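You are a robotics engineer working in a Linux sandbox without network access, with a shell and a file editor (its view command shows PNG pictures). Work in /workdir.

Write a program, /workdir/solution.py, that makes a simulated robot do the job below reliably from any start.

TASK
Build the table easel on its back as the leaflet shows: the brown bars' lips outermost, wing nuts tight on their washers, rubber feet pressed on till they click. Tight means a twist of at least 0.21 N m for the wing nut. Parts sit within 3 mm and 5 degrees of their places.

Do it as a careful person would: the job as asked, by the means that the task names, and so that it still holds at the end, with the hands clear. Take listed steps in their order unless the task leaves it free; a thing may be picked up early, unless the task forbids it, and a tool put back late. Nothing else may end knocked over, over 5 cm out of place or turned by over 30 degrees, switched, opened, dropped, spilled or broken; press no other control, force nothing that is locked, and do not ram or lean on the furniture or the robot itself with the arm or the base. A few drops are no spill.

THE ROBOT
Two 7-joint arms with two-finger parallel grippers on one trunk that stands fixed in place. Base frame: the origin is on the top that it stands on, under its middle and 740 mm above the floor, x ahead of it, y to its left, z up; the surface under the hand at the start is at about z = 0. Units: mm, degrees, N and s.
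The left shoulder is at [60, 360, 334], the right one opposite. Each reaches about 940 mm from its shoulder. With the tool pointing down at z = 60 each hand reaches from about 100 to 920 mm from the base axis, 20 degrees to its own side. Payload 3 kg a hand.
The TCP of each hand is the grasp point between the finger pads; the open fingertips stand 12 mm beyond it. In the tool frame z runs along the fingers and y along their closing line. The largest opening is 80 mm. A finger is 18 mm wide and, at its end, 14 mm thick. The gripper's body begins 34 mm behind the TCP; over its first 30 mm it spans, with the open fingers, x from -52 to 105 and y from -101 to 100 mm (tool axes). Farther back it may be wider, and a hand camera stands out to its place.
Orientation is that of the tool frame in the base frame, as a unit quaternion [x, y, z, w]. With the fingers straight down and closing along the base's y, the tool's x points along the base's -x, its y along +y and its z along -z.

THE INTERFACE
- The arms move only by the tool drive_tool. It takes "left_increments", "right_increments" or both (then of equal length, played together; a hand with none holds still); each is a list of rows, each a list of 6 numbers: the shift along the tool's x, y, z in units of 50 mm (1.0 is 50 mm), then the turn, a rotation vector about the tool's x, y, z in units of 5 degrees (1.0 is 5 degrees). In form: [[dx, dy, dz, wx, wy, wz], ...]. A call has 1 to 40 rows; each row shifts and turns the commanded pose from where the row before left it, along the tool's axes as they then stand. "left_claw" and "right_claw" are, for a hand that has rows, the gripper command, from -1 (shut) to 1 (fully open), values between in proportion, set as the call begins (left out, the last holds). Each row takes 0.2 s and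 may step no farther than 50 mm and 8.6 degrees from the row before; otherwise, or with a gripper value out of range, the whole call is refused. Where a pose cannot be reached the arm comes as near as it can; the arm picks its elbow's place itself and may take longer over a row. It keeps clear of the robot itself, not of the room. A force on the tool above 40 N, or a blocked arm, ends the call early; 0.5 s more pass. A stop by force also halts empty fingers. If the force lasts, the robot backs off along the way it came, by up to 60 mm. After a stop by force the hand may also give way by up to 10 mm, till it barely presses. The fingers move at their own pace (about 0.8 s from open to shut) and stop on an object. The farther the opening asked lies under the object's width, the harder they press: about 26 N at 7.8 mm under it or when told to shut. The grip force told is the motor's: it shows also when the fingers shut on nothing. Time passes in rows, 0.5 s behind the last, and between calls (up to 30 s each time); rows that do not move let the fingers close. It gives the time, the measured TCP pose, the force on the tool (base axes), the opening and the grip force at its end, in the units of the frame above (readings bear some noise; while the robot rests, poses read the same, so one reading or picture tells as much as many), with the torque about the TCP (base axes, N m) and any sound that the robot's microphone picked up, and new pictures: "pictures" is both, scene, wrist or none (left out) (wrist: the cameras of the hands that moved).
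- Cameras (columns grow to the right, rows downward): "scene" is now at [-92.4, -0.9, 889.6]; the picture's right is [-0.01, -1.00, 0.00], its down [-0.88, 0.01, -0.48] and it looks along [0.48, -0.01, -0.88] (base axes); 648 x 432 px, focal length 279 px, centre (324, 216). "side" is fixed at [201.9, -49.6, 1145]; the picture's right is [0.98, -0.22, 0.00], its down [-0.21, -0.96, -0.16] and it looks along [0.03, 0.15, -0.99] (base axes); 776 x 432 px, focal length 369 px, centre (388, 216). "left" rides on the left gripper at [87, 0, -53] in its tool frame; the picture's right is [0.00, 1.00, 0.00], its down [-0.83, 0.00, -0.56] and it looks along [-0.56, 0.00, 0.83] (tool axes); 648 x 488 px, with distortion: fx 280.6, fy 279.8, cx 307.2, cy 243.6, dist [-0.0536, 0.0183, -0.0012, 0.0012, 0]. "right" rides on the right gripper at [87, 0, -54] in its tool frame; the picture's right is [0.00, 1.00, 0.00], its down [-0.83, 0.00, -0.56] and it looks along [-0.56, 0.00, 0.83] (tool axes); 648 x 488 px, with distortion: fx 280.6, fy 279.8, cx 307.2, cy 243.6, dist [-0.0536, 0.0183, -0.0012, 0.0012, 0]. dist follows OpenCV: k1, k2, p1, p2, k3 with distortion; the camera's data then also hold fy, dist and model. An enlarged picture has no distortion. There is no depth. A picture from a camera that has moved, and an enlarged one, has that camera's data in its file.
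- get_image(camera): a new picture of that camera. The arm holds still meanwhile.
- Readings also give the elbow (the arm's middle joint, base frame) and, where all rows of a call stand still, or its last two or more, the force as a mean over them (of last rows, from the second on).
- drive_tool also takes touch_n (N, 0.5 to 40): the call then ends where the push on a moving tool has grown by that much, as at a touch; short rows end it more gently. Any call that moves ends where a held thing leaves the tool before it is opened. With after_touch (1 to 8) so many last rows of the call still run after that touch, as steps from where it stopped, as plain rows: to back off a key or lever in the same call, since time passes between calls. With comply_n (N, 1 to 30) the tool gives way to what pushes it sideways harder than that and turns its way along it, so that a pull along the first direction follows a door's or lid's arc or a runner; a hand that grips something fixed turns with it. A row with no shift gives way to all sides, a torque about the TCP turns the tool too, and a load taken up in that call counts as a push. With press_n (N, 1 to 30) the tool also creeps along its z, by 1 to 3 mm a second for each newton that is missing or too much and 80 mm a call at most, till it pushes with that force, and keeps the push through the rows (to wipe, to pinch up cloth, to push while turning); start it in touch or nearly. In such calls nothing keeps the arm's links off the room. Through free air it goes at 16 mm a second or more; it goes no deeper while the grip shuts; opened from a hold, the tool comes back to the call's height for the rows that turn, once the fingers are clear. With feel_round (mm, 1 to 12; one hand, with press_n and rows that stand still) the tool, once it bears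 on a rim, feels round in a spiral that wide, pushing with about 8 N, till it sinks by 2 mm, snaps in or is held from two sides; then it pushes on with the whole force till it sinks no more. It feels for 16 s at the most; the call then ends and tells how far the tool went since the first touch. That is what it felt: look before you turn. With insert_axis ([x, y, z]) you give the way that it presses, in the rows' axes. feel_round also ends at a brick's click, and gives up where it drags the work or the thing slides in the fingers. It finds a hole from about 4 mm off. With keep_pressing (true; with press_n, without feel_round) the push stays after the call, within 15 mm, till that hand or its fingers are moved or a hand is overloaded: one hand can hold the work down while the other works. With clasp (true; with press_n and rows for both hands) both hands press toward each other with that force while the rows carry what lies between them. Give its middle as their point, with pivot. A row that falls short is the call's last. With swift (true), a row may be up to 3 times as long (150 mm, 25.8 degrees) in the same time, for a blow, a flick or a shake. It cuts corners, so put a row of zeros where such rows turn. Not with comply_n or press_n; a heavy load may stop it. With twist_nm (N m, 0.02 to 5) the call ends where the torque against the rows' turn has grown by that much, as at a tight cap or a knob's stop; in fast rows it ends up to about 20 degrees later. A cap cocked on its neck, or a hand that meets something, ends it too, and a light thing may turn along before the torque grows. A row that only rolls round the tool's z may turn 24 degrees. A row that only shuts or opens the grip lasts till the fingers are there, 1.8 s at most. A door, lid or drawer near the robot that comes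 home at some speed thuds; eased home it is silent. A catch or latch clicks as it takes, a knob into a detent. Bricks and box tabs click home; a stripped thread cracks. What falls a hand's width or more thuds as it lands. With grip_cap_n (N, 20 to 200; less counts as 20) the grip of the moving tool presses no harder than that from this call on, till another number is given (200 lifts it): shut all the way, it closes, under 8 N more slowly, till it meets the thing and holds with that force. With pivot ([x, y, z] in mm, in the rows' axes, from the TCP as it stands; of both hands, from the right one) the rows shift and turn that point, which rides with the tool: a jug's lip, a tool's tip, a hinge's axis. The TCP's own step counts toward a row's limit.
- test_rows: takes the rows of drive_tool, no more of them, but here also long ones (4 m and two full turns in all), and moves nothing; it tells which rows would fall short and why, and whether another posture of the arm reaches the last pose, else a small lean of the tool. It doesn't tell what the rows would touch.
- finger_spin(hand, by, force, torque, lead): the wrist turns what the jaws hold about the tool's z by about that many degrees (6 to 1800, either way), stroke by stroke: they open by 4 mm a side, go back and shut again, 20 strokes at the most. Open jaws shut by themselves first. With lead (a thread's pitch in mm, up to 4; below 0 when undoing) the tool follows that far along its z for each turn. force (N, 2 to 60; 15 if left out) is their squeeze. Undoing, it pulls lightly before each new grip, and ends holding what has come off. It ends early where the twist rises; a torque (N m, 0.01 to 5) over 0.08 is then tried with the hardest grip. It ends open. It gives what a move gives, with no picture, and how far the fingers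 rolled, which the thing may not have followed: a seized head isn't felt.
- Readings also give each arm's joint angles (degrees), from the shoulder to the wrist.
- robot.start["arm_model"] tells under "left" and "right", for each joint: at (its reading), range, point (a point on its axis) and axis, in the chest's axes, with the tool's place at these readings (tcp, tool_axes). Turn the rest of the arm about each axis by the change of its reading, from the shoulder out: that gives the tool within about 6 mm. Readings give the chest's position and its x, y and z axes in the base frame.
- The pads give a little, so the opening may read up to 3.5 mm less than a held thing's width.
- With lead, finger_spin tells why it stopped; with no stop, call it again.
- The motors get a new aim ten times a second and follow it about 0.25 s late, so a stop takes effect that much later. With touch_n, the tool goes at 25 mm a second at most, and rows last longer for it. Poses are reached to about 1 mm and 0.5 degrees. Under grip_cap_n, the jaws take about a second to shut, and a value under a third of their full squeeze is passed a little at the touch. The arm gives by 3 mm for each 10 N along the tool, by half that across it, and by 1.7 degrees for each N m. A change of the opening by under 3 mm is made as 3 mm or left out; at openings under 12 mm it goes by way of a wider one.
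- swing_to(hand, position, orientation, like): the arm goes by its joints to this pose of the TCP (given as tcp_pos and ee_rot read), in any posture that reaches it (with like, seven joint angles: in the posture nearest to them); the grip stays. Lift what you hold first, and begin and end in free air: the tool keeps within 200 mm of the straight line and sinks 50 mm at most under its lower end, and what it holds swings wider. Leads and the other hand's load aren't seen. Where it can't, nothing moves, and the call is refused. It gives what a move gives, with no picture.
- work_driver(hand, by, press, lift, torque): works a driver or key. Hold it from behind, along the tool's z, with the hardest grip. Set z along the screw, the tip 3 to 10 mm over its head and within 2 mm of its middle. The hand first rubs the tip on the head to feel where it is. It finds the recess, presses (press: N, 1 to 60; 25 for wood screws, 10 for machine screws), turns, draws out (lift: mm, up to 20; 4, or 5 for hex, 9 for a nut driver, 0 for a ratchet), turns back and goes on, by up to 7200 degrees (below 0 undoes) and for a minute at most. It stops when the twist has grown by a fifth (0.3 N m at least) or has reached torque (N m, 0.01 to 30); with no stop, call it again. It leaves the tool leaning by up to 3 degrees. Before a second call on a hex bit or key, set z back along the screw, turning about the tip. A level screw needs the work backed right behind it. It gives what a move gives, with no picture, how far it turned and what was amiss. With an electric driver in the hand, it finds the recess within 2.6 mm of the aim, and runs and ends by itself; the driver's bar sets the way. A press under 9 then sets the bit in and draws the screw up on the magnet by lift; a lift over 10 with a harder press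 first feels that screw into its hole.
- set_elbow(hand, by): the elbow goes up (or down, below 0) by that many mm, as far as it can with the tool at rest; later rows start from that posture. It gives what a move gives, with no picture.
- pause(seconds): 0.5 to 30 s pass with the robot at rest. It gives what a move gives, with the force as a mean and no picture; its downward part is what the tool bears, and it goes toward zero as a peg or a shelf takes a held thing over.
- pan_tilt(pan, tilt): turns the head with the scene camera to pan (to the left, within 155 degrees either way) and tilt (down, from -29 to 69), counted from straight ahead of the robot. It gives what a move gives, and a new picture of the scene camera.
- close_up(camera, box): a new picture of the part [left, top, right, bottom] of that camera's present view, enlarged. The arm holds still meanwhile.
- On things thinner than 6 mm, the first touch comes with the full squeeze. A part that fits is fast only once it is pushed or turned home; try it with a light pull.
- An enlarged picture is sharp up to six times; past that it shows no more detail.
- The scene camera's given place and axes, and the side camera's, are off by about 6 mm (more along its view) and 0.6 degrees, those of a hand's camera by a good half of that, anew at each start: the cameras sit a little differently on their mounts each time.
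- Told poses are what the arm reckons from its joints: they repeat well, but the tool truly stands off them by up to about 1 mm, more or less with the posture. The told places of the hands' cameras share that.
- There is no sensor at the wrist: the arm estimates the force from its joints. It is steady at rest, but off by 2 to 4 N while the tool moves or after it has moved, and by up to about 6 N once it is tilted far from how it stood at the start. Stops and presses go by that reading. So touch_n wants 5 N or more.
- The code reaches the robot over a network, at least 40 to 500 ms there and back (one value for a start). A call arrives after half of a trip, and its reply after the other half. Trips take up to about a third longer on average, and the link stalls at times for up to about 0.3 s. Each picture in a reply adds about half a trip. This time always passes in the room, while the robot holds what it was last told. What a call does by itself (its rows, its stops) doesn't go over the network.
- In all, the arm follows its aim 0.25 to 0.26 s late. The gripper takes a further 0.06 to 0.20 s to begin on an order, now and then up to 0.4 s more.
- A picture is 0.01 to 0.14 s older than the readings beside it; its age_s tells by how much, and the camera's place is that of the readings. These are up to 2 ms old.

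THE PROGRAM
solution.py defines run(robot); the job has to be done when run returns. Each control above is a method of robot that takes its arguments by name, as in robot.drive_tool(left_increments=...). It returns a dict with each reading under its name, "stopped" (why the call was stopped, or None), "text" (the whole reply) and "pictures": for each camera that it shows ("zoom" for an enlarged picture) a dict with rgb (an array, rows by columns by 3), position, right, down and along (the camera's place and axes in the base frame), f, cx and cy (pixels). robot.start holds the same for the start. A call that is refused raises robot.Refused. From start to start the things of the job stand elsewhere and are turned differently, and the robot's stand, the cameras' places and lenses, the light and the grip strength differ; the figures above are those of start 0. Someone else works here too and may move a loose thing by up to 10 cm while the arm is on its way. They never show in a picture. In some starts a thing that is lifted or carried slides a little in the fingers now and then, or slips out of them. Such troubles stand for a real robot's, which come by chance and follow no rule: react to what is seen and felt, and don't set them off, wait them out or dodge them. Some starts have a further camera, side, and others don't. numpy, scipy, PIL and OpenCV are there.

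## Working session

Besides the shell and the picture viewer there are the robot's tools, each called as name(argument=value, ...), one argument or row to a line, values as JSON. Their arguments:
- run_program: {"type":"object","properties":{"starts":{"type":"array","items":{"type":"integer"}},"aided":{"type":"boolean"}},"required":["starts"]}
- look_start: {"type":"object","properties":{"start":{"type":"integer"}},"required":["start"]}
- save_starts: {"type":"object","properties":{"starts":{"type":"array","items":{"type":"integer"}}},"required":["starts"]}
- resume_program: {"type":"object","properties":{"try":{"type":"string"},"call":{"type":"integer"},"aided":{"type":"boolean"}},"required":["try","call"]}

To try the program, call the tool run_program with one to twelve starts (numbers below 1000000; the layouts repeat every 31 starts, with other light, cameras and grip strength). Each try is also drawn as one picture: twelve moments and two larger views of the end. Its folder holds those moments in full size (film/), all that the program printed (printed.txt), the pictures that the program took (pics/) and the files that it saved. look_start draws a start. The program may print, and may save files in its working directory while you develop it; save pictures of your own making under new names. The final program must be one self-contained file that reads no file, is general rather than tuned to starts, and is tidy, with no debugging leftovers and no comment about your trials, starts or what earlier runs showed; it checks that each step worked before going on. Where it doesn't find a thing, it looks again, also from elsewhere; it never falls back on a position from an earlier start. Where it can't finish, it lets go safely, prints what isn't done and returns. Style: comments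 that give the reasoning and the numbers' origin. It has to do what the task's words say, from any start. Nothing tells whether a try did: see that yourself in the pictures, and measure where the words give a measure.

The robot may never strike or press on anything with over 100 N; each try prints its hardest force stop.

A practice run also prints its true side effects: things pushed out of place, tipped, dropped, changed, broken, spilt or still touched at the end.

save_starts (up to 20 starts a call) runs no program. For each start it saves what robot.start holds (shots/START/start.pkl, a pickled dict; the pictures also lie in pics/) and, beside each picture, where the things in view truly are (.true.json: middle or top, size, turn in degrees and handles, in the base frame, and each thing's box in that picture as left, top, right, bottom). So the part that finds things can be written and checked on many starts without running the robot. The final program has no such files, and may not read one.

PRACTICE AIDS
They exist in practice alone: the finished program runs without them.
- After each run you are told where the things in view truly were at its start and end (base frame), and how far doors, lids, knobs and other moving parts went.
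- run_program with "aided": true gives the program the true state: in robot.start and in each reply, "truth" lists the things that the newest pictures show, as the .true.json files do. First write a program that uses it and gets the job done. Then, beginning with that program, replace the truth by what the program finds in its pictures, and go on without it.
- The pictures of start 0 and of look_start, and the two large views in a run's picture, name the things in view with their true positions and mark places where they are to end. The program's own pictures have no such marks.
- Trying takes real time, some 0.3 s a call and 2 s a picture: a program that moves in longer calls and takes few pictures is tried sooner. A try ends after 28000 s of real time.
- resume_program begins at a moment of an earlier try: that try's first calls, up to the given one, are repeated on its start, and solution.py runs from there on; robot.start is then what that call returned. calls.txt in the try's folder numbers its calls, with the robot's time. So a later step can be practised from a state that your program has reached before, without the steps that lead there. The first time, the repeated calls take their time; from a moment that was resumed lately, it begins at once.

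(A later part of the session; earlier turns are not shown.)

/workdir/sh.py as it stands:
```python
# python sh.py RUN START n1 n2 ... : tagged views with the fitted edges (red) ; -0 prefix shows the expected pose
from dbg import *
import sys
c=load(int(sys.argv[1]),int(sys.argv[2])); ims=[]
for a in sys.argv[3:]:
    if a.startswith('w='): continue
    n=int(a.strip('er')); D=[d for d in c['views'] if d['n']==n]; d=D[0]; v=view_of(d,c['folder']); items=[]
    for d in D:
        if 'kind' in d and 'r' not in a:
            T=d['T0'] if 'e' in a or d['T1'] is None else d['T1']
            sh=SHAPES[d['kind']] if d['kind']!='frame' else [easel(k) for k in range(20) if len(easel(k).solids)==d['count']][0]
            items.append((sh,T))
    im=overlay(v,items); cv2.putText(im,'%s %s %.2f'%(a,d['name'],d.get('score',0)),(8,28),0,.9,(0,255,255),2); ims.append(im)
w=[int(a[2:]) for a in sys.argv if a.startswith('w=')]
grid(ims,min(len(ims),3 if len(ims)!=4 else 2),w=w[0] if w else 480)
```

View /workdir/pics/a.png

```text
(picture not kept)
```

```bash
cd /workdir && cat src/d_view.py
```

```text
# ---------------------------------------------------------------- pictures

def ramp(value, low, high):
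    return np.clip((value - low) / (high - low), 0, 1)


def disc(radius):
    return cv2.getStructuringElement(cv2.MORPH_ELLIPSE, (2 * int(radius) + 1,) * 2)


def stencil(shape, outlines, grow=0):
    """A mask with the hull of each set of (row, column) points filled in."""
    mask = np.zeros(shape, np.uint8)
    for points in outlines:
        hull = cv2.convexHull((np.clip(points[:, ::-1], -1e4, 1e4) * 8).round().astype(np.int32))
        cv2.fillConvexPoly(mask, hull, 1, shift=3)
    return cv2.dilate(mask, disc(grow)) if grow else mask


def sample(image, pixels):
    grid = np.asarray(pixels, np.float32).reshape(len(pixels), -1, 2)
    found = cv2.remap(np.asarray(image, np.float32), grid, None, cv2.INTER_LINEAR, borderMode=cv2.BORDER_REPLICATE)
    return found.reshape(np.shape(pixels)[:-1] + image.shape[2:])


def tints(rgb):
    """Red and blue against green, as logarithms, so that shade does not change them."""
    log = np.log(rgb + 8.0)
    return log[..., 0] - log[..., 1], log[..., 2] - log[..., 1], log[..., 1]


def mat_colour(rgb):
    """The tints of the green mat in this camera: the yardstick for its colour cast."""
    red, blue, light = tints(cv2.blur(rgb, (5, 5)).astype(np.float32))
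    green = (red + blue < -0.15) & (red < -0.04) & (blue < 0.03)
    if green.mean() < 0.03:
        return None
    return np.array([np.median(tint[green]) for tint in (red, blue, light)])


MOUNT = shift(86.65, 0, -53) @ turn("y", -34.18) @ turn("z", 90)       # where a hand's camera is told to sit


class View:
    """An enlarged picture from a hand's camera, with the camera's pose and the hand that hides part of it."""

    def __init__(self, picture, tcp, opening, mount, mat, load):
        self.rgb = picture["rgb"][..., :3].astype(np.float32)
        self.size = np.array(self.rgb.shape[1::-1])
        # The camera's data count from a pixel's corner, OpenCV from its middle.
        self.f, self.centre = picture["f"], np.array([picture["cx"], picture["cy"]]) - 0.5
        # The camera's axes are given in more digits than the tool's; its place strays from the tool's by 1 mm.
        self.tool = shift(*tcp)
        axes = np.c_[picture["right"], picture["down"], picture["along"]]
        self.tool[:3, :3] = Rotation.from_matrix(axes @ MOUNT[:3, :3].T).as_matrix()
        self.T, self.opening, self.mat = self.tool @ mount, opening, mat
        self.hide(load)
        self.known, self.screens = [], []   # the wood that is known to lie there; the faces of solids that may be in front
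        self.blob = None                    # points on the table that outline what is sought
        self.inked = lru_cache(None)(lambda name: self.ink(cv2.GaussianBlur(self.rgb, (0, 0), 0.8), name))

    def hide(self, load):
        """Say what the hand holds, if that counts as in the way."""
        self.hiders = [carry(self.tool, solid) for solid in hand_solids(self.opening) + (load.solids if load else [])]

    def project(self, points):
        p = carry(inv(self.T), points)
        return p[..., :2] / np.maximum(p[..., 2:], 1) * self.f + self.centre

    def ground(self, pixels, z):
        """Where the rays through these pixels meet the level z."""
        slope = (np.asarray(pixels, float) - self.centre) / self.f
        rays = np.concatenate([slope, np.ones_like(slope[..., :1])], -1) @ self.T[:3, :3].T
        return self.T[:3, 3] + rays * (z - self.T[2, 3]) / np.minimum(rays[..., 2:], -1e-3)

    def inside(self, pixels, margin=2):
        return ((pixels >= margin) & (pixels <= self.size - 1 - margin)).all(-1)

    def ink(self, rgb, name):
        """How surely (0 to 1) each colour is of this kind, judged against the mat's."""
        red, blue, light = (tint - base for tint, base in zip(tints(rgb), self.mat))
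        warmth = red - blue
        if name in ("wood", "brass"):       # both have far more red than blue, but brass is yellower
            yellow = ramp(-red - blue, -0.12, 0.08)
            return ramp(warmth, 0.25, 0.45) * (yellow if name == "brass" else 1 - yellow)
        if name == "warm":                  # brass from afar, blurred with the blue board
            return ramp(warmth, 0.1, 0.3)
        if name == "mat":
            return ramp(-abs(red + 0.05), -0.25, -0.15) * ramp(-abs(blue), -0.25, -0.15)
        if name == "board":
            return ramp(-warmth, 0.2, 0.35)
        if name == "black":
            return ramp(red, 0.06, 0.16) * ramp(-abs(warmth - 0.05), -0.32, -0.2) * ramp(-light, 0.1, 0.35)
        # Steel is neutral, and brighter than the mat unless it mirrors the hand; "grey" allows for that.
        neutral = ramp(red, 0.02, 0.12) * ramp(-abs(warmth), -0.32, -0.2)
        return neutral * (ramp(light, -0.1, 0.15) if name == "steel" else ramp(light, -0.9, -0.6))

    def paint(self, solids, grow=0):
        """The mask of these convex solids (corners in the base frame)."""
        return stencil(self.size[::-1], [self.project(corners)[:, ::-1] for corners in solids], grow)


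def hidden(eye, points, faces):
    """Which points lie behind or within the convex solid with these faces, as seen from eye."""
    at_eye = faces[:, :3] @ eye + faces[:, 3]
    rate = (points - eye) @ faces[:, :3].T
    with np.errstate(divide="ignore", invalid="ignore"):
        crossing = -at_eye / rate
    enters = np.where(rate < 0, crossing, 0).max(1)
    leaves = np.where(rate > 0, crossing, 1).min(1)
    return np.minimum(leaves, 1) > enters


def find_edges(view, shape, T, reach):
    """Look across each visible edge of the shape at T, up to reach mm either way.

    Gives the numbers of the shape's points, the pixels where their edges were found, the edges' normals in the
    picture, the mm for each pixel there, and a weight from 0 to 1 for each find.
    """
    eye = carry(inv(T), view.T[:3, 3])
    sight = eye - shape.point
    front_a, front_b = (sight * shape.face_a).sum(1) > 0, (sight * shape.face_b).sum(1) > 0
    ring = shape.solid < 0
    # Besides the outline, a flat top shows against its own flanks, which get less light.
    crease = shape.brim & front_a & front_b
    keep = np.flatnonzero(np.where(ring, front_a, front_a != front_b) | crease)
    points = carry(T, shape.point[keep])
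    pixels = view.project(points)
    scale = carry(inv(view.T), points)[:, 2] / view.f
    seen = view.inside(pixels, 4) & (scale > 0)
    for index, faces in enumerate(shape.faces):
        own = (shape.solid[keep] == index) | (ring[keep] & (index == 0))
        seen &= own | ~hidden(eye, shape.point[keep], faces + (0, 0, 0, -0.15))
    for faces in [ConvexHull(corners).equations for corners in view.hiders] + view.screens:
        seen &= ~hidden(view.T[:3, 3], points, faces)
    keep, points, pixels, scale = keep[seen], points[seen], pixels[seen], scale[seen]
    if len(keep) < 3:
        return keep[:0], pixels[:0], pixels[:0], scale[:0], scale[:0]
    along = view.project(points + 0.1 * shape.along[keep] @ T[:3, :3].T) - pixels
    along /= norm(along)[:, None] + 1e-9
    normal = along[:, ::-1] * (1, -1)
    level = (ring | shape.brim)[keep]
    outward = np.where(level[:, None], shape.face_b[keep], shape.face_a[keep] + shape.face_b[keep])
    outward = view.project(points + 0.1 * outward @ T[:3, :3].T) - pixels
    normal *= np.sign((normal * outward).sum(1) + 1e-12)[:, None]

    stride = np.maximum(reach / scale / 12, 0.6)[:, None]
    steps = np.arange(-15, 16)
    lines = pixels[:, None] + (steps * stride)[..., None] * normal[:, None]
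    profile = sum(sample(view.rgb, lines + k * (stride * along)[:, None]) for k in (-1.2, 0, 1.2)) / 3
    before, after = profile[:, :-6], profile[:, 6:]
    contrast = norm(profile[:, 4:-2] - profile[:, 2:-4]) / (norm(profile[:, 3:-3]) + 60)
    # The part's own colour should end at its edge; a hole is darker than what surrounds it.
    darker = np.log((before.sum(-1) + 30) / (after.sum(-1) + 30))
    right_way = np.full(contrast.shape, 0.5)
    for ink in set(shape.ink[keep]) - {"rim"}:
        rows = shape.ink[keep] == ink
        if ink == "hole":
            right_way[rows] = ramp(np.where(ring[keep][rows, None], darker[rows], -darker[rows]), 0, 0.3)
        elif ink == "pale":
            right_way[rows] = view.ink(before[rows], "wood") * np.maximum(ramp(darker[rows], 0, 0.3), 1 - view.ink(after[rows], "wood"))
        else:
            own = view.ink(before[rows], ink)
            ends = np.maximum(own - view.ink(after[rows], ink), 0) * ~crease[keep][rows, None]
            right_way[rows] = np.maximum(ends, own * ramp(darker[rows], 0, 0.4) * shape.brim[keep][rows, None])
    distance = abs(steps[3:-3]) * stride * scale[:, None] / np.maximum(reach, 1.5 * scale[:, None])
    merit = np.sqrt(contrast) * (0.1 + right_way) * np.exp(-distance ** 2 / 2) * (distance <= 1.01)
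    rows = np.arange(len(keep))
    best = np.clip(merit.argmax(1), 1, merit.shape[1] - 2)
    for _ in range(2):
        best = np.clip(best - 1 + contrast[rows[:, None], best[:, None] + (-1, 0, 1)].argmax(1), 1, merit.shape[1] - 2)
    low, mid, high = (contrast[rows, best + k] for k in (-1, 0, 1))
    offset = steps[3:-3][best] + np.clip((high - low) / np.maximum(2 * (2 * mid - low - high), 1e-6), -0.5, 0.5)
    weight = ramp(mid, 0.015, 0.06) * (0.1 + 0.9 * ramp(right_way[rows, best], 0, 0.5))
    return keep, pixels + offset[:, None] * stride * normal, normal, scale, weight


ON_TABLE = np.array([30, 30, 0, 0, 0, 30.0])


def fit(view, shape, T, give=ON_TABLE, reaches=(5, 3, 1.5, 0.8), axes=np.eye(3)):
    """Move the shape from T till its edges lie on the picture's.

    give: how far it may be off along and about the axes (mm, degrees; 0 holds it).
    Gives the pose, and the share of its visible edges that were found in place.
    """
    start, change = T, np.zeros(6)
    pivot = shift(*T[:3, 3])
    pivot[:3, :3] = axes

    def moved(v):
        return pivot @ twist(v) @ inv(pivot) @ start

    for reach in reaches:
        seen, found, normal, scale, weight = find_edges(view, shape, T, reach)
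        if len(seen) < 8:
            return T, 0.0

        def miss(v):
            return ((view.project(carry(moved(v), shape.point[seen])) - found) * normal).sum(1) * scale

        error = miss(change)
        slope = np.stack([(miss(change + 0.01 * unit) - error) / 0.01 * size if size else 0 * error
                          for unit, size in zip(np.eye(6), give)], 1)
        now = np.divide(change, give, out=np.zeros(6), where=np.array(give) > 0)
        step = np.zeros(6)
        for width in (1.0, 0.6, 0.4, 0.4):
            # Neighbouring edge points err alike, so each counts as uncertain by 0.4 mm.
            trust = weight / (1 + ((error + slope @ step) / np.maximum(width * reach / 2, scale / 2)) ** 2) ** 2 / 0.4 ** 2
            step = -np.linalg.solve((slope.T * trust) @ slope + np.eye(6), (slope.T * trust) @ error + now)
        change = change + step * give
        T = moved(change)
    in_place = ramp(weight, 0, 0.6) * (abs(error + slope @ step) < np.maximum(0.6, 1.1 * scale))
    # A stick's long sides fit wherever it is along its length, so its ends and holes have to fit as well.
    across = shape.slender & (abs(shape.along[seen, 0]) < 0.75)
    return T, float(min(in_place.mean(), in_place[across].mean() + 0.15 if across.sum() > 5 else 1))


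# Straight edges of the pad at +y that its camera sees, as (one end, other end, way out of the pad), with
# y counted from the gripping face: two borders with the finger's white shell, and the pad's two ends.
PAD_EDGES = np.array([[(8.6, 9.65, 9), (9, 9.5, -4), (0, 1, 0)], [(7, 8.1, -5.7), (-7, 8.1, -5.7), (0, 1, 0)],
                      [(7.9, 2, 10.67), (7.9, 6.5, 10.67), (0, 0, 1)], [(-8.8, 2, -5.17), (-8.8, 6, -5.25), (0, 0, -1)]])


def seat_camera(views):
    """How a hand's camera truly sits, from pictures of its own pads; and the share of their edges found."""
    def edges(view):
        lines = PAD_EDGES + np.outer((1, 1, 0), (0, view.opening / 2, 0))
        a, b, out = np.concatenate([lines, lines * (1, -1, 1)]).repeat(8, 0).transpose(1, 0, 2)
        points = a + (b - a) * np.resize(np.linspace(0, 1, 8), len(a))[:, None]
        return [carry(inv(MOUNT), p) for p in (points, points + 0.01 * (b - a), points + out)]

    def pixels(view, points):
        return points[..., :2] / points[..., 2:] * view.f + view.centre

    # First the shift that has dark within the edges and light beyond them.
    ticks = np.arange(-9, 9.1, 0.75)
    trials = np.array(list(itertools.product(ticks, ticks, 2 * ticks)))
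    points, _, out = (p[::2] - trials[:, None] for p in edges(views[0]))
    light = np.log(views[0].rgb.sum(-1) + 30)
    step = sample(light, pixels(views[0], out)) - sample(light, pixels(views[0], 2 * points - out))
    change = np.r_[trials[np.minimum(step, 0.6).mean(1).argmax()], 0, 0, 0]
    for reach in (2, 1.2, 0.8):
        finds, weights = [], []
        for view in views:
            points = edges(view)
            at, along, out = (pixels(view, carry(inv(twist(change)), p)) for p in points)
            normal = (along - at)[:, ::-1] * (1, -1) / norm(along - at)[:, None]
            normal *= np.sign((normal * (out - at)).sum(1))[:, None]
            scale = points[0][:, 2:] / view.f
            steps = np.linspace(-reach, reach, 25) / scale
            profile = sample(view.rgb, at[:, None] + steps[..., None] * normal[:, None]).sum(-1)
            rise = ndimage.gaussian_filter1d(profile, 1.2, order=1, mode="nearest")
            peak = np.maximum(rise - 0.6 * rise.max(1, keepdims=True), 1e-9)
            found = at + ((peak * steps).sum(1) / peak.sum(1))[:, None] * normal
            finds.append((view, points[0], found, normal * scale))
            weights.append(ramp(rise.max(1) * 12 / reach, 20, 60) * view.inside(at, 5))

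        def misses(v):
            return np.array([((pixels(view, carry(inv(twist(v)), points)) - found) * normal).sum(1)
                             for view, points, found, normal in finds])

        # The camera may be off by several mm but only 0.25 degrees; an edge point is sure to 0.25 mm.
        change = least_squares(lambda v: np.r_[(misses(v) * weights).ravel() / 0.25, v / (9, 9, 9, 0.25, 0.25, 0.25)],
                               change, loss="soft_l1").x
    return MOUNT @ twist(change), float(np.mean((abs(misses(change)) < 0.25) & (np.array(weights) > 0.3)))


def slide(image, inside, beside, blind=0):
    """Where the mask inside best covers the image's ink while the mask beside stays off it: score, cell.

    A blind cell counts as a fair match on both sides, so that what is seen decides.
    """
    within, around = image * (1 - blind) + 0.6 * blind, image * (1 - blind) + 0.05 * blind
    kernel = np.dstack([inside / max(inside.sum(), 1), beside / -max(float(beside.sum()), 1)])
    scores = cv2.matchTemplate(np.dstack([within, around]).astype(np.float32), kernel.astype(np.float32), cv2.TM_CCORR)
    return float(scores.max()), np.array(np.unravel_index(scores.argmax(), scores.shape))


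def spot(view, shape, poses, reach):
    """Slide the shape's outline, in each pose, up to reach mm over the table. Gives (score, pose) for each."""
    level = carry(poses[0], shape.corners)[:, 2].mean()
    shadows = np.array([view.ground(view.project(carry(T, shape.corners)), level)[:, :2] for T in poses])
    low, high = shadows.min((0, 1)), shadows.max((0, 1))
    cell = max((high - low).max() / 80, reach / 100)
    size, spare = ((high - low) / cell).astype(int) + 10, int(reach / cell)
    grid = np.dstack([*np.indices(size + 2 * spare) - 5 - spare, np.zeros(size + 2 * spare)]) * cell + (*low, level)
    pixels = view.project(grid)
    width = (int(np.clip(np.median(norm(pixels[1:] - pixels[:-1])), 1, 15)),) * 2
    image = sample(cv2.blur(view.inked(shape.colour), width), pixels)
    blind = (~view.inside(pixels) | (sample(view.paint(view.hiders), pixels) > 0)).astype(np.float32)
    if shape.colour == "wood":      # an end may lie under the robot's white plinth, behind a leaflet or on other wood
        blind = np.maximum(blind, sample(np.maximum(cv2.blur(view.inked("steel"), width), view.paint(view.known)), pixels))
    if view.blob is not None:       # a neighbour of the same colour counts for less
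        image *= 0.55 + 0.45 * stencil(image.shape, [(view.blob[:, :2] - grid[0, 0, :2]) / cell], 4 / cell)
    found = []
    for T, shadow in zip(poses, shadows):
        inside = stencil(size, np.split((shadow - low) / cell + 5, np.cumsum([len(s) for s in shape.solids])[:-1]))
        score, at = slide(image, inside, cv2.dilate(inside, disc(3)) - inside, blind)
        found.append((score, shift(*(at - spare) * cell) @ T))
    return found


def bedded(shape, T, beds):
    """A stick's pose once it has settled on the map of heights beds, where its middle is lowest."""
    way = flat(*carry(T, shape.middle)[:2], 0, heading(T[:, 0]))
    x = np.linspace(-1, 1, 60) * (shape.radius - 8)
    under = beds.height(carry(way, np.outer(x, (1, 0, 0))))
    rise, pitch = min(((under + np.tan(np.radians(pitch)) * x).max() + abs(pitch) / 100, pitch) for pitch in np.arange(-20, 20.1, 0.5))
    return way @ shift(z=rise) @ turn("y", pitch) @ shape.resting(turn("x", roll_of(T)))


def refine(view, shape, T, give):
    """As fit, from a rough pose; a stick is tried from three places along its length, and may lean if it is off the mat."""
    size = min(shape.radius / 8, 5)
    if shape.slender and carry(T, shape.middle)[2] > carry(shape.resting(turn("x", roll_of(T))), shape.middle)[2] + 1:
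        give = give + (0, 0, 2, 1, 1, 0)
    return max((fit(view, shape, T @ shift(x), give, (size, size * 0.6, size * 0.4, 0.7))
                for x in ((0, -6, 6) if shape.slender else (0,))), key=lambda fitted: fitted[1])


Sighting = namedtuple("Sighting", "score kind T")


def identify(view, shapes, point, reach, beds):
    """Which of the shapes (by kind) best explains the picture near point (on what it rests on), and how it lies.

    The score is 1 for a flawless match.
    """
    best = Sighting(0, None, None)
    for rank, (kind, shape) in itertools.product(range(5), shapes.items()):
        if rank >= len(RESTS[kind]) or (rank and kind in WOOD and best.score > 0.76):
            continue
        rest = shape.resting(RESTS[kind][rank])
        round_ = kind in ("washer", "foot") and lean(rest) % 180 < 1
        yaws = np.arange(0, 360, 360 if round_ else 3 if shape.radius > 40 else 10)
        found = spot(view, shape, [flat(*point, yaw) @ rest for yaw in yaws], reach)
        scores = np.array([score for score, _ in found])
        # Many parts have nearly the same outline end for end; their edges and holes decide.
        for index in {scores.argmax(), (scores - (abs(wrap(yaws - yaws[scores.argmax()])) < 150)).argmax()}:
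            outline, T = found[index]
            if outline > max(0.35, 2 * best.score - 1):
                for _ in range(2 * shape.slender):
                    if abs(bedded(shape, T, beds) - T).max() > 0.5:
                        outline, T = spot(view, shape, [bedded(shape, T, beds)], 20)[0]
                T, support = refine(view, shape, T, ON_TABLE * (1, 1, 1, 1, 1, not round_))
                note("   try", kind, round(lean(rest)), "%.2f %.2f" % (outline, support), level=2)  #DBG
                best = max(best, Sighting((outline + support) / 2, kind, T), key=lambda s: s.score)
    return best


# The ink by which a part of each colour is noticed: on the mat or the board, and on wood.
CLUE_INKS = {"board": ("board", None), "wood": ("wood", None), "brass": ("warm", "brass"), "black": ("black", "black"), "grey": ("steel", "steel")}


def clues(view, known, beds, strays):
    """Blobs of a part's colour, other than the known solids: (colour, mask), largest first.

    They lie on the mat or the board; those of the colours in strays also on the solids in beds.
    """
    masked, wood = view.paint(known, 3) | view.paint(view.hiders, 4), view.paint(beds, 3)
    ground = np.maximum(view.inked("mat"), view.inked("board"))
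    found = []
    for colour, (ink, ink_on_wood) in CLUE_INKS.items():
        on_wood = view.inked(ink_on_wood) if ink_on_wood and colour in strays else 0
        mask = cv2.morphologyEx((np.where(wood, on_wood, view.inked(ink)) > 0.5) * (1 - masked), cv2.MORPH_OPEN, disc(1))
        labels, _ = ndimage.label(mask, np.ones((3, 3)))
        for index in np.flatnonzero(np.bincount(labels.ravel())[1:] >= 14) + 1:
            blob = (labels == index).astype(np.uint8)
            around = (cv2.dilate(blob, disc(5)) > cv2.dilate(blob, disc(2))) & ((masked | wood) == 0)
            if wood[blob > 0].any() or (around.any() and ground[around].mean() > 0.55):
                found.append((colour, blob))
    return sorted(found, key=lambda clue: -int(clue[1].sum()))
```

```bash
cd /workdir && ./lg 040 297 440 481 140; echo; ./lg 040 300 790 828 140; echo; ./lg 040 303 875 975 140 | head -60
```

```text
440 643 seen ['nut'] [333 -671 18] 15 nut 0.71 0 [329.6 -671.28 9] 0
445 650 grip 12.5 8.5 15.5 [1.03 -0.06 -2.13]
450 659 in hand nut [0.53 -0.04 0.36 0.89 -1.91 0.47] 0.93
451 659 stud [0 0] 0.00
452 659 locate frame 0.79 [-0.62 -0 -0]
453 659 stud [0 0] 0.00
454 659 on stud nut 1 [-0.21 -0.7 0.04 0 0 119.99] 1.00
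459 671 set down nut [-0.41 -0.18 -0.82]
463 675 seen ['nut'] [456 -119 11] 15 nut 0.89 0 [447.65 -119.84 -0] 0
463 675 STEP tightening nut 1
468 685 locate frame 0.51 [1.19 1.15 0]
471 690 grip 19.4 15 22 [-0.17 -0.82 -0.5]
476 699 on stud nut 1 None 0.58
477 699 locate frame 0.64 [-1.03 -1.84 -0]
478 699 on stud nut 1 None 0.58
479 699 stud [0.06 -0.21] 0.71
479 699 TROUBLE the nut 1 is off its stud

790 1523 grip 12.0 8.5 15.5 [-0.22 -0.41 -0.03]
796 1538 in hand nut [0.35 0.01 1.04 -0.53 -0.59 0.19] 0.92
797 1538 stud [0 0] 0.00
798 1538 locate frame 0.62 [-1.36 1.1 -0]
799 1538 stud [0 0] 0.00
800 1538 on stud nut 4 [-1.69 -0.05 0.01 0 0 61.46] 0.92
805 1552 set down nut [-0.11 -0.01 0.2]
809 1557 seen ['nut'] [197 -104 9] 15 nut 0.65 0 [196.58 -103.81 -0] 0
809 1557 STEP tightening nut 4
814 1570 locate frame 0.55 [0.98 -1.87 0]
817 1576 grip 17.2 15 22 [0.76 0.04 0.8]
823 1589 on stud nut 4 None 0.58
824 1589 locate frame 0.83 [-0.38 1.67 0]
825 1589 on stud nut 4 None 0.58
826 1589 stud [-0.32 -0] 0.79
826 1589 TROUBLE the nut 4 is off its stud

876 1304 in hand nut [-0.37 -0.03 0.52 0.02 -1.05 0.42] 0.68
880 1308 on stud nut 4 [-0.17 -0.01 0.66 0 0 0.4] 0.87
880 1308 STEP tightening nut 4
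888 1330 locate frame 0.56 [0.99 0.36 0]
891 1334 grip 17.3 15 22 [-1.24 0.12 0.6]
896 1345 on stud nut 4 [0.62 0.49 0.38 0 0 0.78] 0.90
904 1365 TROUBLE the fingers came down on a nut's wing
908 1370 STEP tightening nut 4
915 1382 locate frame 0.57 [0.09 -0.36 0]
918 1386 grip 17.3 15 22 [0.39 0.32 0.1]
924 1400 on stud nut 4 [0.14 -0.42 0.61 0 0 -1.29] 0.85
926 1404 TROUBLE the fingers came down on a nut's wing
930 1409 STEP tightening nut 4
937 1421 locate frame 0.56 [0.11 -0.24 0]
940 1425 grip 17.3 15 22 [-0.18 0.75 0.5]
945 1436 on stud nut 4 [-0.07 -0.42 0.59 0 0 -1.15] 0.88
947 1439 TROUBLE the fingers came down on a nut's wing
951 1445 STEP tightening nut 4
951 1445 move frame right [275 80 0] -120.00 
958 1462 locate frame 0.84 [-0.69 -2.14 0]
962 1466 grip 21.6 18.5 25.5 [-1.27 -0.07 -1]
964 1468 in hand frame [0.01 0.26 -0.2 -0.14 -0.47 -0.1] 0.92
970 1476 set down frame [-0.7 -0.01 -0.51]
974 1480 locate frame 0.80 [-0.92 0.23 0]
```

```bash
cd /workdir && for f in runs/03[4-6]*/log.txt runs/040*/log.txt; do awk -v f=$f '/fetch nut/ && /costs (5\.|6\.|3\.[6-9]|4\.)/ {printf "%s %s %s | ", substr(f,6,12), $1, $(NF-2); n=1; next} n && /grip/ {printf "grip %s | ", $4} n && /in hand/ {printf "ih %s | ", $NF} n && /stud \[/ {printf "stud %s | ", $NF} n && /TROUBLE|on stud/ {print substr($0,1,60); n=0}' $f; done
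```

```text
034_start187 390 3.6 | 399 711 TROUBLE the nut lies otherwise than it seemed
034_start191 448 5.4 | 462 694 TROUBLE the right arm fell short or met something
034_start191 464 5.4 | grip 12.0 | ih 0.91 | stud 0.00 | stud 0.00 | 496 733 on stud nut 1 [-0.36 -0.16 -0.16  0.    0.   -3.29] 
034_start191 654 3.6 | grip 10.6 | ih 0.64 | stud 0.86 | 692 1130 on stud nut 3 None 0.50
034_start201 578 3.6 | grip 11.8 | ih 0.89 | stud 0.90 | 603 1010 on stud nut 3 [-0.3   0.06  0.16  0.    0.   -4.28]
034_start211 494 3.6 | grip 11.6 | ih 0.87 | stud 0.89 | 517 918 on stud nut 1 [ 0.25 -0.13  0.26  0.    0.    0.4 ] 
034_start211 576 3.6 | grip 11.9 | ih 0.74 | stud 0.84 | 611 1144 on stud nut 2 [0.3  0.49 0.73 0.   0.   0.84] 0.77
034_start211 842 3.6 | grip 11.9 | ih 0.84 | stud 0.98 | 870 1726 on stud nut 4 [ 0.15  0.11  0.2   0.    0.   -0.56]
035_start218 475 5.4 | grip 12.1 | ih 0.91 | stud 0.00 | stud 0.00 | 494 687 on stud nut 1 None 0.58
035_start221 424 3.6 | grip 11.9 | ih 0.85 | stud 0.78 | ih 0.67 | 451 607 on stud nut 1 [ 0.98 -1.62  0.69  0.    0.   -4.03] 
035_start228 514 3.6 | grip 11.7 | 534 845 TROUBLE a part slipped out of the fingers
035_start232 692 3.6 | grip 12.1 | ih 0.77 | stud 0.87 | ih 0.79 | 719 1012 on stud nut 2 [-0.19  0.15  0.12  0.    0.   -0.17]
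035_start242 486 3.6 | grip 12.0 | ih 0.87 | stud 0.91 | ih 0.86 | 518 699 on stud nut 1 [ 1.18 -0.08  0.47  0.    0.   -0.39] 
035_start242 732 3.6 | grip 12.0 | ih 0.80 | stud 0.83 | ih 0.86 | 768 1177 on stud nut 3 [-0.62 -0.13  0.37  0.    0.   -0.57]
035_start245 794 5.4 | 802 1242 TROUBLE the nut had been moved
035_start245 843 5.4 | 848 1328 TROUBLE the nut had been moved
035_start245 887 4.7 | 894 1411 TROUBLE the nut lies otherwise than it seemed
036_start253 404 3.6 | grip 11.6 | ih 0.87 | stud 0.75 | ih 0.89 | 432 593 on stud nut 1 [ 0.23 -0.05  0.27  0.    0.    0.65] 
036_start253 491 3.6 | grip 11.9 | ih 0.89 | stud 0.54 | stud 0.61 | ih 0.78 | 524 770 on stud nut 2 [ 0.75 -0.28  0.18  0.    0.   -0.42] 
036_start264 968 3.6 | grip 11.8 | ih 0.84 | stud 0.90 | ih 0.89 | 998 1758 on stud nut 4 [ 0.33 -0.14  0.24  0.    0.    0.02]
036_start266 612 5.4 | grip 12.2 | ih 0.93 | stud 0.00 | stud 0.00 | 633 864 on stud nut 1 [ -0.19   0.02  -0.     0.     0.   11
036_start269 733 3.6 | grip 12.0 | ih 0.91 | stud 0.72 | ih 0.88 | 775 1207 on stud nut 4 [ 1.13 -0.33  0.41  0.    0.    6.52]
036_start270 443 3.6 | grip 11.6 | ih 0.93 | stud 0.33 | stud 0.57 | 467 639 on stud nut 1 None 0.58
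036_start270 545 5.4 | grip 1.8 | 557 830 TROUBLE the fingers did not close on the part as the
036_start270 657 5.4 | grip 2.1 | 669 1049 TROUBLE the fingers did not close on the part as th
036_start270 790 5.4 | grip 10.9 | ih 0.87 | stud 0.00 | stud 0.00 | 818 1313 on stud nut 4 [-0.72 -1.92  0.08  0.    0.   50.06]
040_start279 547 5.4 | grip 2.1 | 562 847 TROUBLE the fingers did not close on the part as the
040_start279 571 5.4 | 601 884 TROUBLE the right arm found no way
040_start279 706 5.4 | grip 12.0 | ih 0.93 | stud 0.00 | stud 0.00 | 737 1136 on stud nut 3 [-1.21  0.15  0.    0.    0.   90.61]
040_start279 786 5.4 | grip 10.2 | 804 1249 TROUBLE the nut 3 has slid too far in the fingers
040_start281 814 5.4 | grip 12.2 | 835 1445 TROUBLE a part slipped out of the fingers
040_start288 490 3.6 | grip 12.2 | ih 0.88 | stud 0.52 | stud 0.52 | 521 846 on stud nut 2 None 0.58
040_start290 545 3.6 | 556 841 TROUBLE the nut was not where it had been
040_start290 579 3.6 | grip 10.8 | ih 0.78 | 593 891 TROUBLE the nut 2 has slid too far in the fingers
040_start295 639 3.6 | grip 11.6 | ih 0.84 | stud 0.81 | ih 0.86 | 673 1159 on stud nut 2 [-0.43  0.19  0.27  0.    0.    0.21]
040_start297 435 5.4 | grip 12.5 | ih 0.93 | stud 0.00 | stud 0.00 | 454 659 on stud nut 1 [ -0.21  -0.7    0.04   0.     0.   11
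040_start299 468 3.6 | grip 12.0 | ih 0.86 | stud 0.48 | stud 0.88 | ih 0.88 | 495 718 on stud nut 2 [ 0.45 -0.05  0.09  0.    0.    0.09] 
040_start300 771 5.4 | grip 12.0 | ih 0.92 | stud 0.00 | stud 0.00 | 800 1538 on stud nut 4 [-1.69 -0.05  0.01  0.    0.   61.46]
040_start300 841 3.6 | grip 12.0 | ih 0.87 | stud 0.90 | ih 0.80 | 867 1664 on stud nut 4 [1.29 0.07 0.49 0.   0.   0.04] 0.79
040_start301 646 3.6 | grip 11.7 | ih 0.89 | stud 0.87 | ih 0.85 | 679 1070 on stud nut 2 [ 0.49  0.11  0.23  0.    0.   -0.47]
040_start301 743 5.4 | grip 12.0 | ih 0.94 | stud 0.00 | stud 0.00 | 773 1272 on stud nut 3 [ 1.62 -0.76 -0.    0.    0.   64.  ]
040_start305 536 3.6 | grip 11.5 | ih 0.92 | stud 0.50 | stud 0.59 | 562 898 on stud nut 2 None 0.58
```

```bash
cd /workdir && ./lg 040 297 925 1050 150 | grep -v "seen \[" ; echo; ./lg 040 301 1075 1160 150| grep -v "seen \["; echo;  ./lg 040 305 965 1015 150| grep -v "seen \["; echo; ./lg 040 300 950 1190 150| grep -v "seen \[" | grep -v push
```

```text
926 1633 grip 21.8 18.5 25.5 [0.39 -0.29 -0.7]
928 1634 in hand frame [1.5 0.05 -0.4 -0.15 0.61 0.09] 0.94
934 1644 set down frame [0.29 -0.73 -0.51]
938 1648 locate frame 0.76 [1.69 -0.07 0]
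938 1648 fetch foot 1 right [108.62 -531.34 10] costs 1.4 0.2 2.0
951 1666 grip 13.9 12.5 19.5 [0.15 0.31 0.37]
966 1689 in hand foot [3.71 -0.14 -3.71 -0.08 -11.08 -0.01] 0.91
966 1689 TROUBLE the foot 1 has slid too far in the fingers
972 1702 set down foot [-0.3 -0.2 -4.5]
976 1707 STEP foot 1
976 1707 fetch foot 1 right [454.04 -53.22 10] costs 1.4 0.1 2.0
985 1717 grip 13.9 12.5 19.5 [-0.08 0.29 -0.43]
990 1727 in hand foot [3.62 -0.17 -3.73 -0.01 -11.07 -0] 0.90
990 1727 TROUBLE the foot 1 has slid too far in the fingers
996 1740 set down foot [-0.64 0.27 -4.81]
1000 1744 STEP foot 1
1000 1744 fetch foot 1 right [464.42 -54.7 10] costs 1.4 0.1 2.0
1009 1754 grip 13.9 12.5 19.5 [0.08 -0.23 -0.23]
1014 1764 in hand foot [3.58 -0.03 -3.8 0.03 -11.22 0] 0.93
1014 1764 TROUBLE the foot 1 has slid too far in the fingers
1020 1778 set down foot [-0.63 0.17 -5]
1024 1782 STEP foot 1
1024 1782 move frame left [275 -120 0] 119.99 
1031 1804 locate frame 0.79 [-0.66 -0.33 0]
1035 1809 grip 21.8 18.5 25.5 [0.61 0.24 -0.2]
1037 1811 in hand frame [0.05 0.11 -0.15 0.33 -0.17 0.35] 0.89
1043 1822 set down frame [-0.07 0.1 -0.68]
1047 1827 locate frame 0.87 [-0.16 -0.32 0]
1047 1827 fetch foot 1 right [467.11 -50.06 10] costs 0.9 0.1 0.8

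1076 1932 in hand frame [-0.12 0.16 -0.28 -0.27 0.19 0.07] 0.90
1082 1943 set down frame [-0.07 -0.02 -0.7]
1086 1948 locate frame 0.71 [0.17 1.33 0]
1086 1948 fetch foot 1 right [265.22 -220.39 10] costs 1.4 0.1 2.1
1097 1970 grip 13.3 12.5 19.5 [0.18 -0.01 -0.13]
1102 1980 in hand foot [4.46 0.06 -4.66 -0.07 -12.56 -0.01] 0.94
1102 1980 TROUBLE the foot 1 has slid too far in the fingers
1108 1996 set down foot [-0.41 0.61 2.26]
1112 2000 STEP foot 1
1112 2000 fetch foot 1 right [392.47 -260.84 10] costs 1.4 2.8 2.1
1127 2021 grip 13.5 12.5 19.5 [0.51 -0.45 -0.13]
1132 2029 in hand foot [5.01 0.13 -5.3 0.06 -13.53 0.01] 0.96
1132 2029 TROUBLE the foot 1 has slid too far in the fingers
1138 2044 set down foot [-1.01 0.25 2.09]
1142 2049 STEP foot 1
1142 2049 move foot right [449.33 62 8.05] 180.0 makeshift 18/-20 slack 0
1151 2062 grip 13.3 0.5 21.5 [-0.45 1.21 -0.15]
1157 2071 set down foot [-0.09 -0.3 -0.6]

975 1722 grip 14.3 12.5 19.5 [0.01 0.05 0.6]
989 1750 in hand foot [2.87 0.06 -0.5 -0.05 -16.85 -0.01] 0.98
989 1750 TROUBLE the foot 2 has slid too far in the fingers
995 1760 set down foot [-0.18 1.18 3.56]
999 1764 STEP foot 2
999 1764 fetch foot 2 right [450.29 119 10] costs 0.9 0.4 1.6
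1008 1781 grip 14.0 12.5 19.5 [0.01 -0.54 0]
1013 1790 in hand foot [-0.08 0.1 0.31 0.36 0.07 0] 0.93

952 1887 locate frame 0.68 [0.63 0.48 -0]
952 1887 fetch foot 1 right [357.13 -293.94 10] costs 1.4 1.6 6.9
964 1916 grip 13.6 12.5 19.5 [-0.08 0.55 0.57]
969 1924 in hand foot [-0 0.12 0.54 -0.13 -0.05 0] 0.74
974 1935 locate frame 0.59 [0.22 -0.4 0]
976 1939 TROUBLE something was in the fingers' way
990 1961 locate frame 0.64 [0.48 0.88 0]
1002 1979 set down foot [0.31 -0.42 0.2]
1006 1984 STEP foot 1
1006 1984 fetch foot 1 right [427.87 -602.85 10] costs 0.9 0.2 3.0
1021 2008 grip 13.6 12.5 19.5 [0.07 -0.32 -0.3]
1029 2028 in hand foot [-0.15 -0.02 1.55 -0.07 -0.29 0] 0.98
1034 2038 locate frame 0.57 [0.48 -0.54 -0]
1037 2045 grip 17.2 15 22 [0.26 0.41 -0.9]
1041 2050 peg [1.77 1.81 0 0 0 0] 0.97
1044 2056 short 2.81
1055 2072 STEP foot 2
1055 2072 move frame left [250 0 0] 180.0 
1062 2088 locate frame 0.68 [-0.5 0.17 -0]
1066 2095 grip 21.6 18.5 25.5 [0.2 0.41 -0.8]
1068 2097 in hand frame [-0.51 -0.05 0.7 -0.14 0.17 0.11] 0.87
1074 2109 set down frame [0.42 -0.12 0.37]
1078 2114 locate frame 0.71 [-0.06 0.43 0]
1078 2114 fetch foot 2 right [380.74 -654.84 19] costs 0.9 1.1 1.6
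1091 2136 grip 14.0 12.5 19.5 [-0.38 -0.25 0]
1109 2173 in hand foot [-0.05 -0.08 -0.15 -0.19 0.27 0] 0.97
1114 2185 locate frame 0.76 [-0.08 -0.76 -0]
1116 2189 TROUBLE something was in the fingers' way
1130 2214 locate frame 0.71 [1.24 -1.85 0]
1136 2227 set down foot [0.42 -0.02 -0.5]
1140 2232 STEP foot 2
1140 2232 fetch foot 2 right [424.07 -547.52 10] costs 1.4 0.4 2.2
1149 2251 grip 13.6 12.5 19.5 [-0.75 -0.12 0.17]
1166 2282 in hand foot [-1.29 0.13 -2.18 -0.02 8.11 0] 0.88
1166 2282 TROUBLE the foot 2 has slid too far in the fingers
1172 2297 set down foot [0.02 -0.45 -1.59]
1176 2303 STEP foot 2
1176 2303 fetch foot 2 right [440.78 134.14 10] costs 0.9 0.4 1.7
1185 2320 grip 13.6 12.5 19.5 [0.09 0.18 0.6]
1190 2330 in hand foot [-0.08 -0.05 -0.38 0.11 0.06 0] 0.97
```

```bash
cd /workdir && python sh.py 040 297 966 966e 990r w=420 && cp pics/a.png pics/b1.png && python sh.py 040 301 1102 1102e 1132r w=420 && cp pics/a.png pics/b2.png && python sh.py 040 300 969 1166 1166e w=420 && python -c "
import cv2,numpy as np
cv2.imwrite('pics/a.png',np.vstack([cv2.imread('pics/'+f) for f in ('b1.png','b2.png','a.png')]))"; ./sp 040 300 970 977 260; ./sp 040 300 1110 1117 260; ./sp 040 297 982 990 200
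```

```text
970 1924.2 test_rows {left: 10x} | l pNone FNone MNone oNone q[] every row is in reach
971 1932.4 {left: 29x} | l p[209.2,24.6,80.5] F[-0.1,-2.4,-0.3] M[0.27,-0.22,0.15] o35.6 q[24,7,38,161,-17,14,5] 
972 1933.5 {left_claw: -0.15,left: 1x} | l p[209.4,24.6,80.6] F[0.2,-2.4,0.1] M[0.27,-0.18,0.15] o35.6 q[23,7,38,161,-16,14,5] 
973 1935.2 pause {seconds: 0.6} 
974 1935.2 close_up {camera: left,box: [0,0,648,488]} | l pNone FNone MNone oNone q[] 
975 1937.0 {left: 1x} | l p[211.2,24.8,55.5] F[-0.2,-2.1,0.1] M[0.19,-0.13,0.21] o35.6 q[30,13,28,159,-32,11,16] 
976 1939.2 {touch_n: 7,left: 8x} | l p[211.6,25.3,38.4] F[-0.5,-1.8,0.5] M[0.28,-0.25,0.2] o32.8 q[34,17,22,157,-41,10,23]  / stopped in row 6 (left hand): the force on the tool changed by as much as was asked; the commanded pose now lies on the rows line,as f
977 1940.6 {left_claw: 0.02,left: 1x} | l p[211.5,25.5,38.6] F[-0.8,-1,0.2] M[0.19,-0.42,0.07] o40.8 q[34,17,22,157,-41,10,23] 
1110 2173.2 test_rows {left: 10x} | l pNone FNone MNone oNone q[] every row is in reach
1111 2182.3 {left: 34x} | l p[194.7,45.1,83.7] F[1.5,-1.1,-0.2] M[0.15,-0.06,0.05] o35.6 q[84,4,-20,159,45,30,-145] 
1112 2183.5 {left_claw: -0.15,left: 1x} | l p[194.7,45.1,83.5] F[0.5,-1.1,0.4] M[0.2,-0.07,-0.09] o35.6 q[84,4,-20,159,45,30,-145] 
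1113 2185.0 pause {seconds: 0.6} 
1114 2185.0 close_up {camera: left,box: [0,0,648,488]} | l pNone FNone MNone oNone q[] 
1115 2186.8 {left: 1x} | l p[196.2,43.4,56.9] F[-0.7,-1.3,-0.9] M[0.07,-0.37,0] o35.6 q[84,10,-17,157,54,28,-153] 
1116 2189.4 {touch_n: 7,left: 8x} | l p[196.4,42.8,36.3] F[1.1,-1.9,2.9] M[0.15,-0.2,0.13] o35.6 q[85,15,-17,155,62,28,-159]  / stopped in row 8 (left hand): the force on the tool changed by as much as was asked; the commanded pose now lies on the rows line,as
1117 2190.7 {left_claw: 0.09,left: 1x} | l p[196.2,42.8,36.5] F[-0.1,-2.5,0.5] M[0.11,-0.24,-0.03] o43.6 q[85,15,-17,155,62,28,-159] 
982 1711.7 test_rows {right: 1x} | r pNone FNone MNone oNone q[] every row is in reach
983 1713.4 {right_claw: -0.2,right: 1x} | r p[459.2,-52.7,48.5] F[-2.5,-2.9,0.8] M[0.02,-0.65,-0.26] o31.7 q[43,49,-18,94,33,93,10] 
984 1715.7 {touch_n: 7,right: 8x} | r p[458.1,-52.9,18.5] F[-3.6,-3.3,2.1] M[0.06,-0.8,-0.29] o31.7 q[43,52,-16,93,34,91,10] 
985 1717.1 {right_claw: -1,right: 1x} | r p[458.2,-52.8,18.4] F[-3.5,-3.2,2] M[0.06,-0.78,-0.3] o13.9 q[43,52,-16,93,34,91,10] 
986 1718.8 {right: 5x} | r p[458,-52.9,75.5] F[-3.4,-2.3,-0.6] M[0.08,-0.46,-0.29] o13.9 q[44,46,-19,96,33,95,11] 
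987 1718.8 test_rows {right: 8x} | r pNone FNone MNone oNone q[] every row is in reach
988 1725.4 {right: 28x} | r p[507.5,-111.1,83.9] F[-1.9,-2.7,-0.1] M[0.18,-0.32,-0.26] o13.9 q[19,36,9,104,1,76,-170] 
989 1726.7 pause {seconds: 0.6} 
990 1726.7 close_up {camera: right,box: [222,292,389,418]} | r pNone FNone MNone oNone q[] 
```

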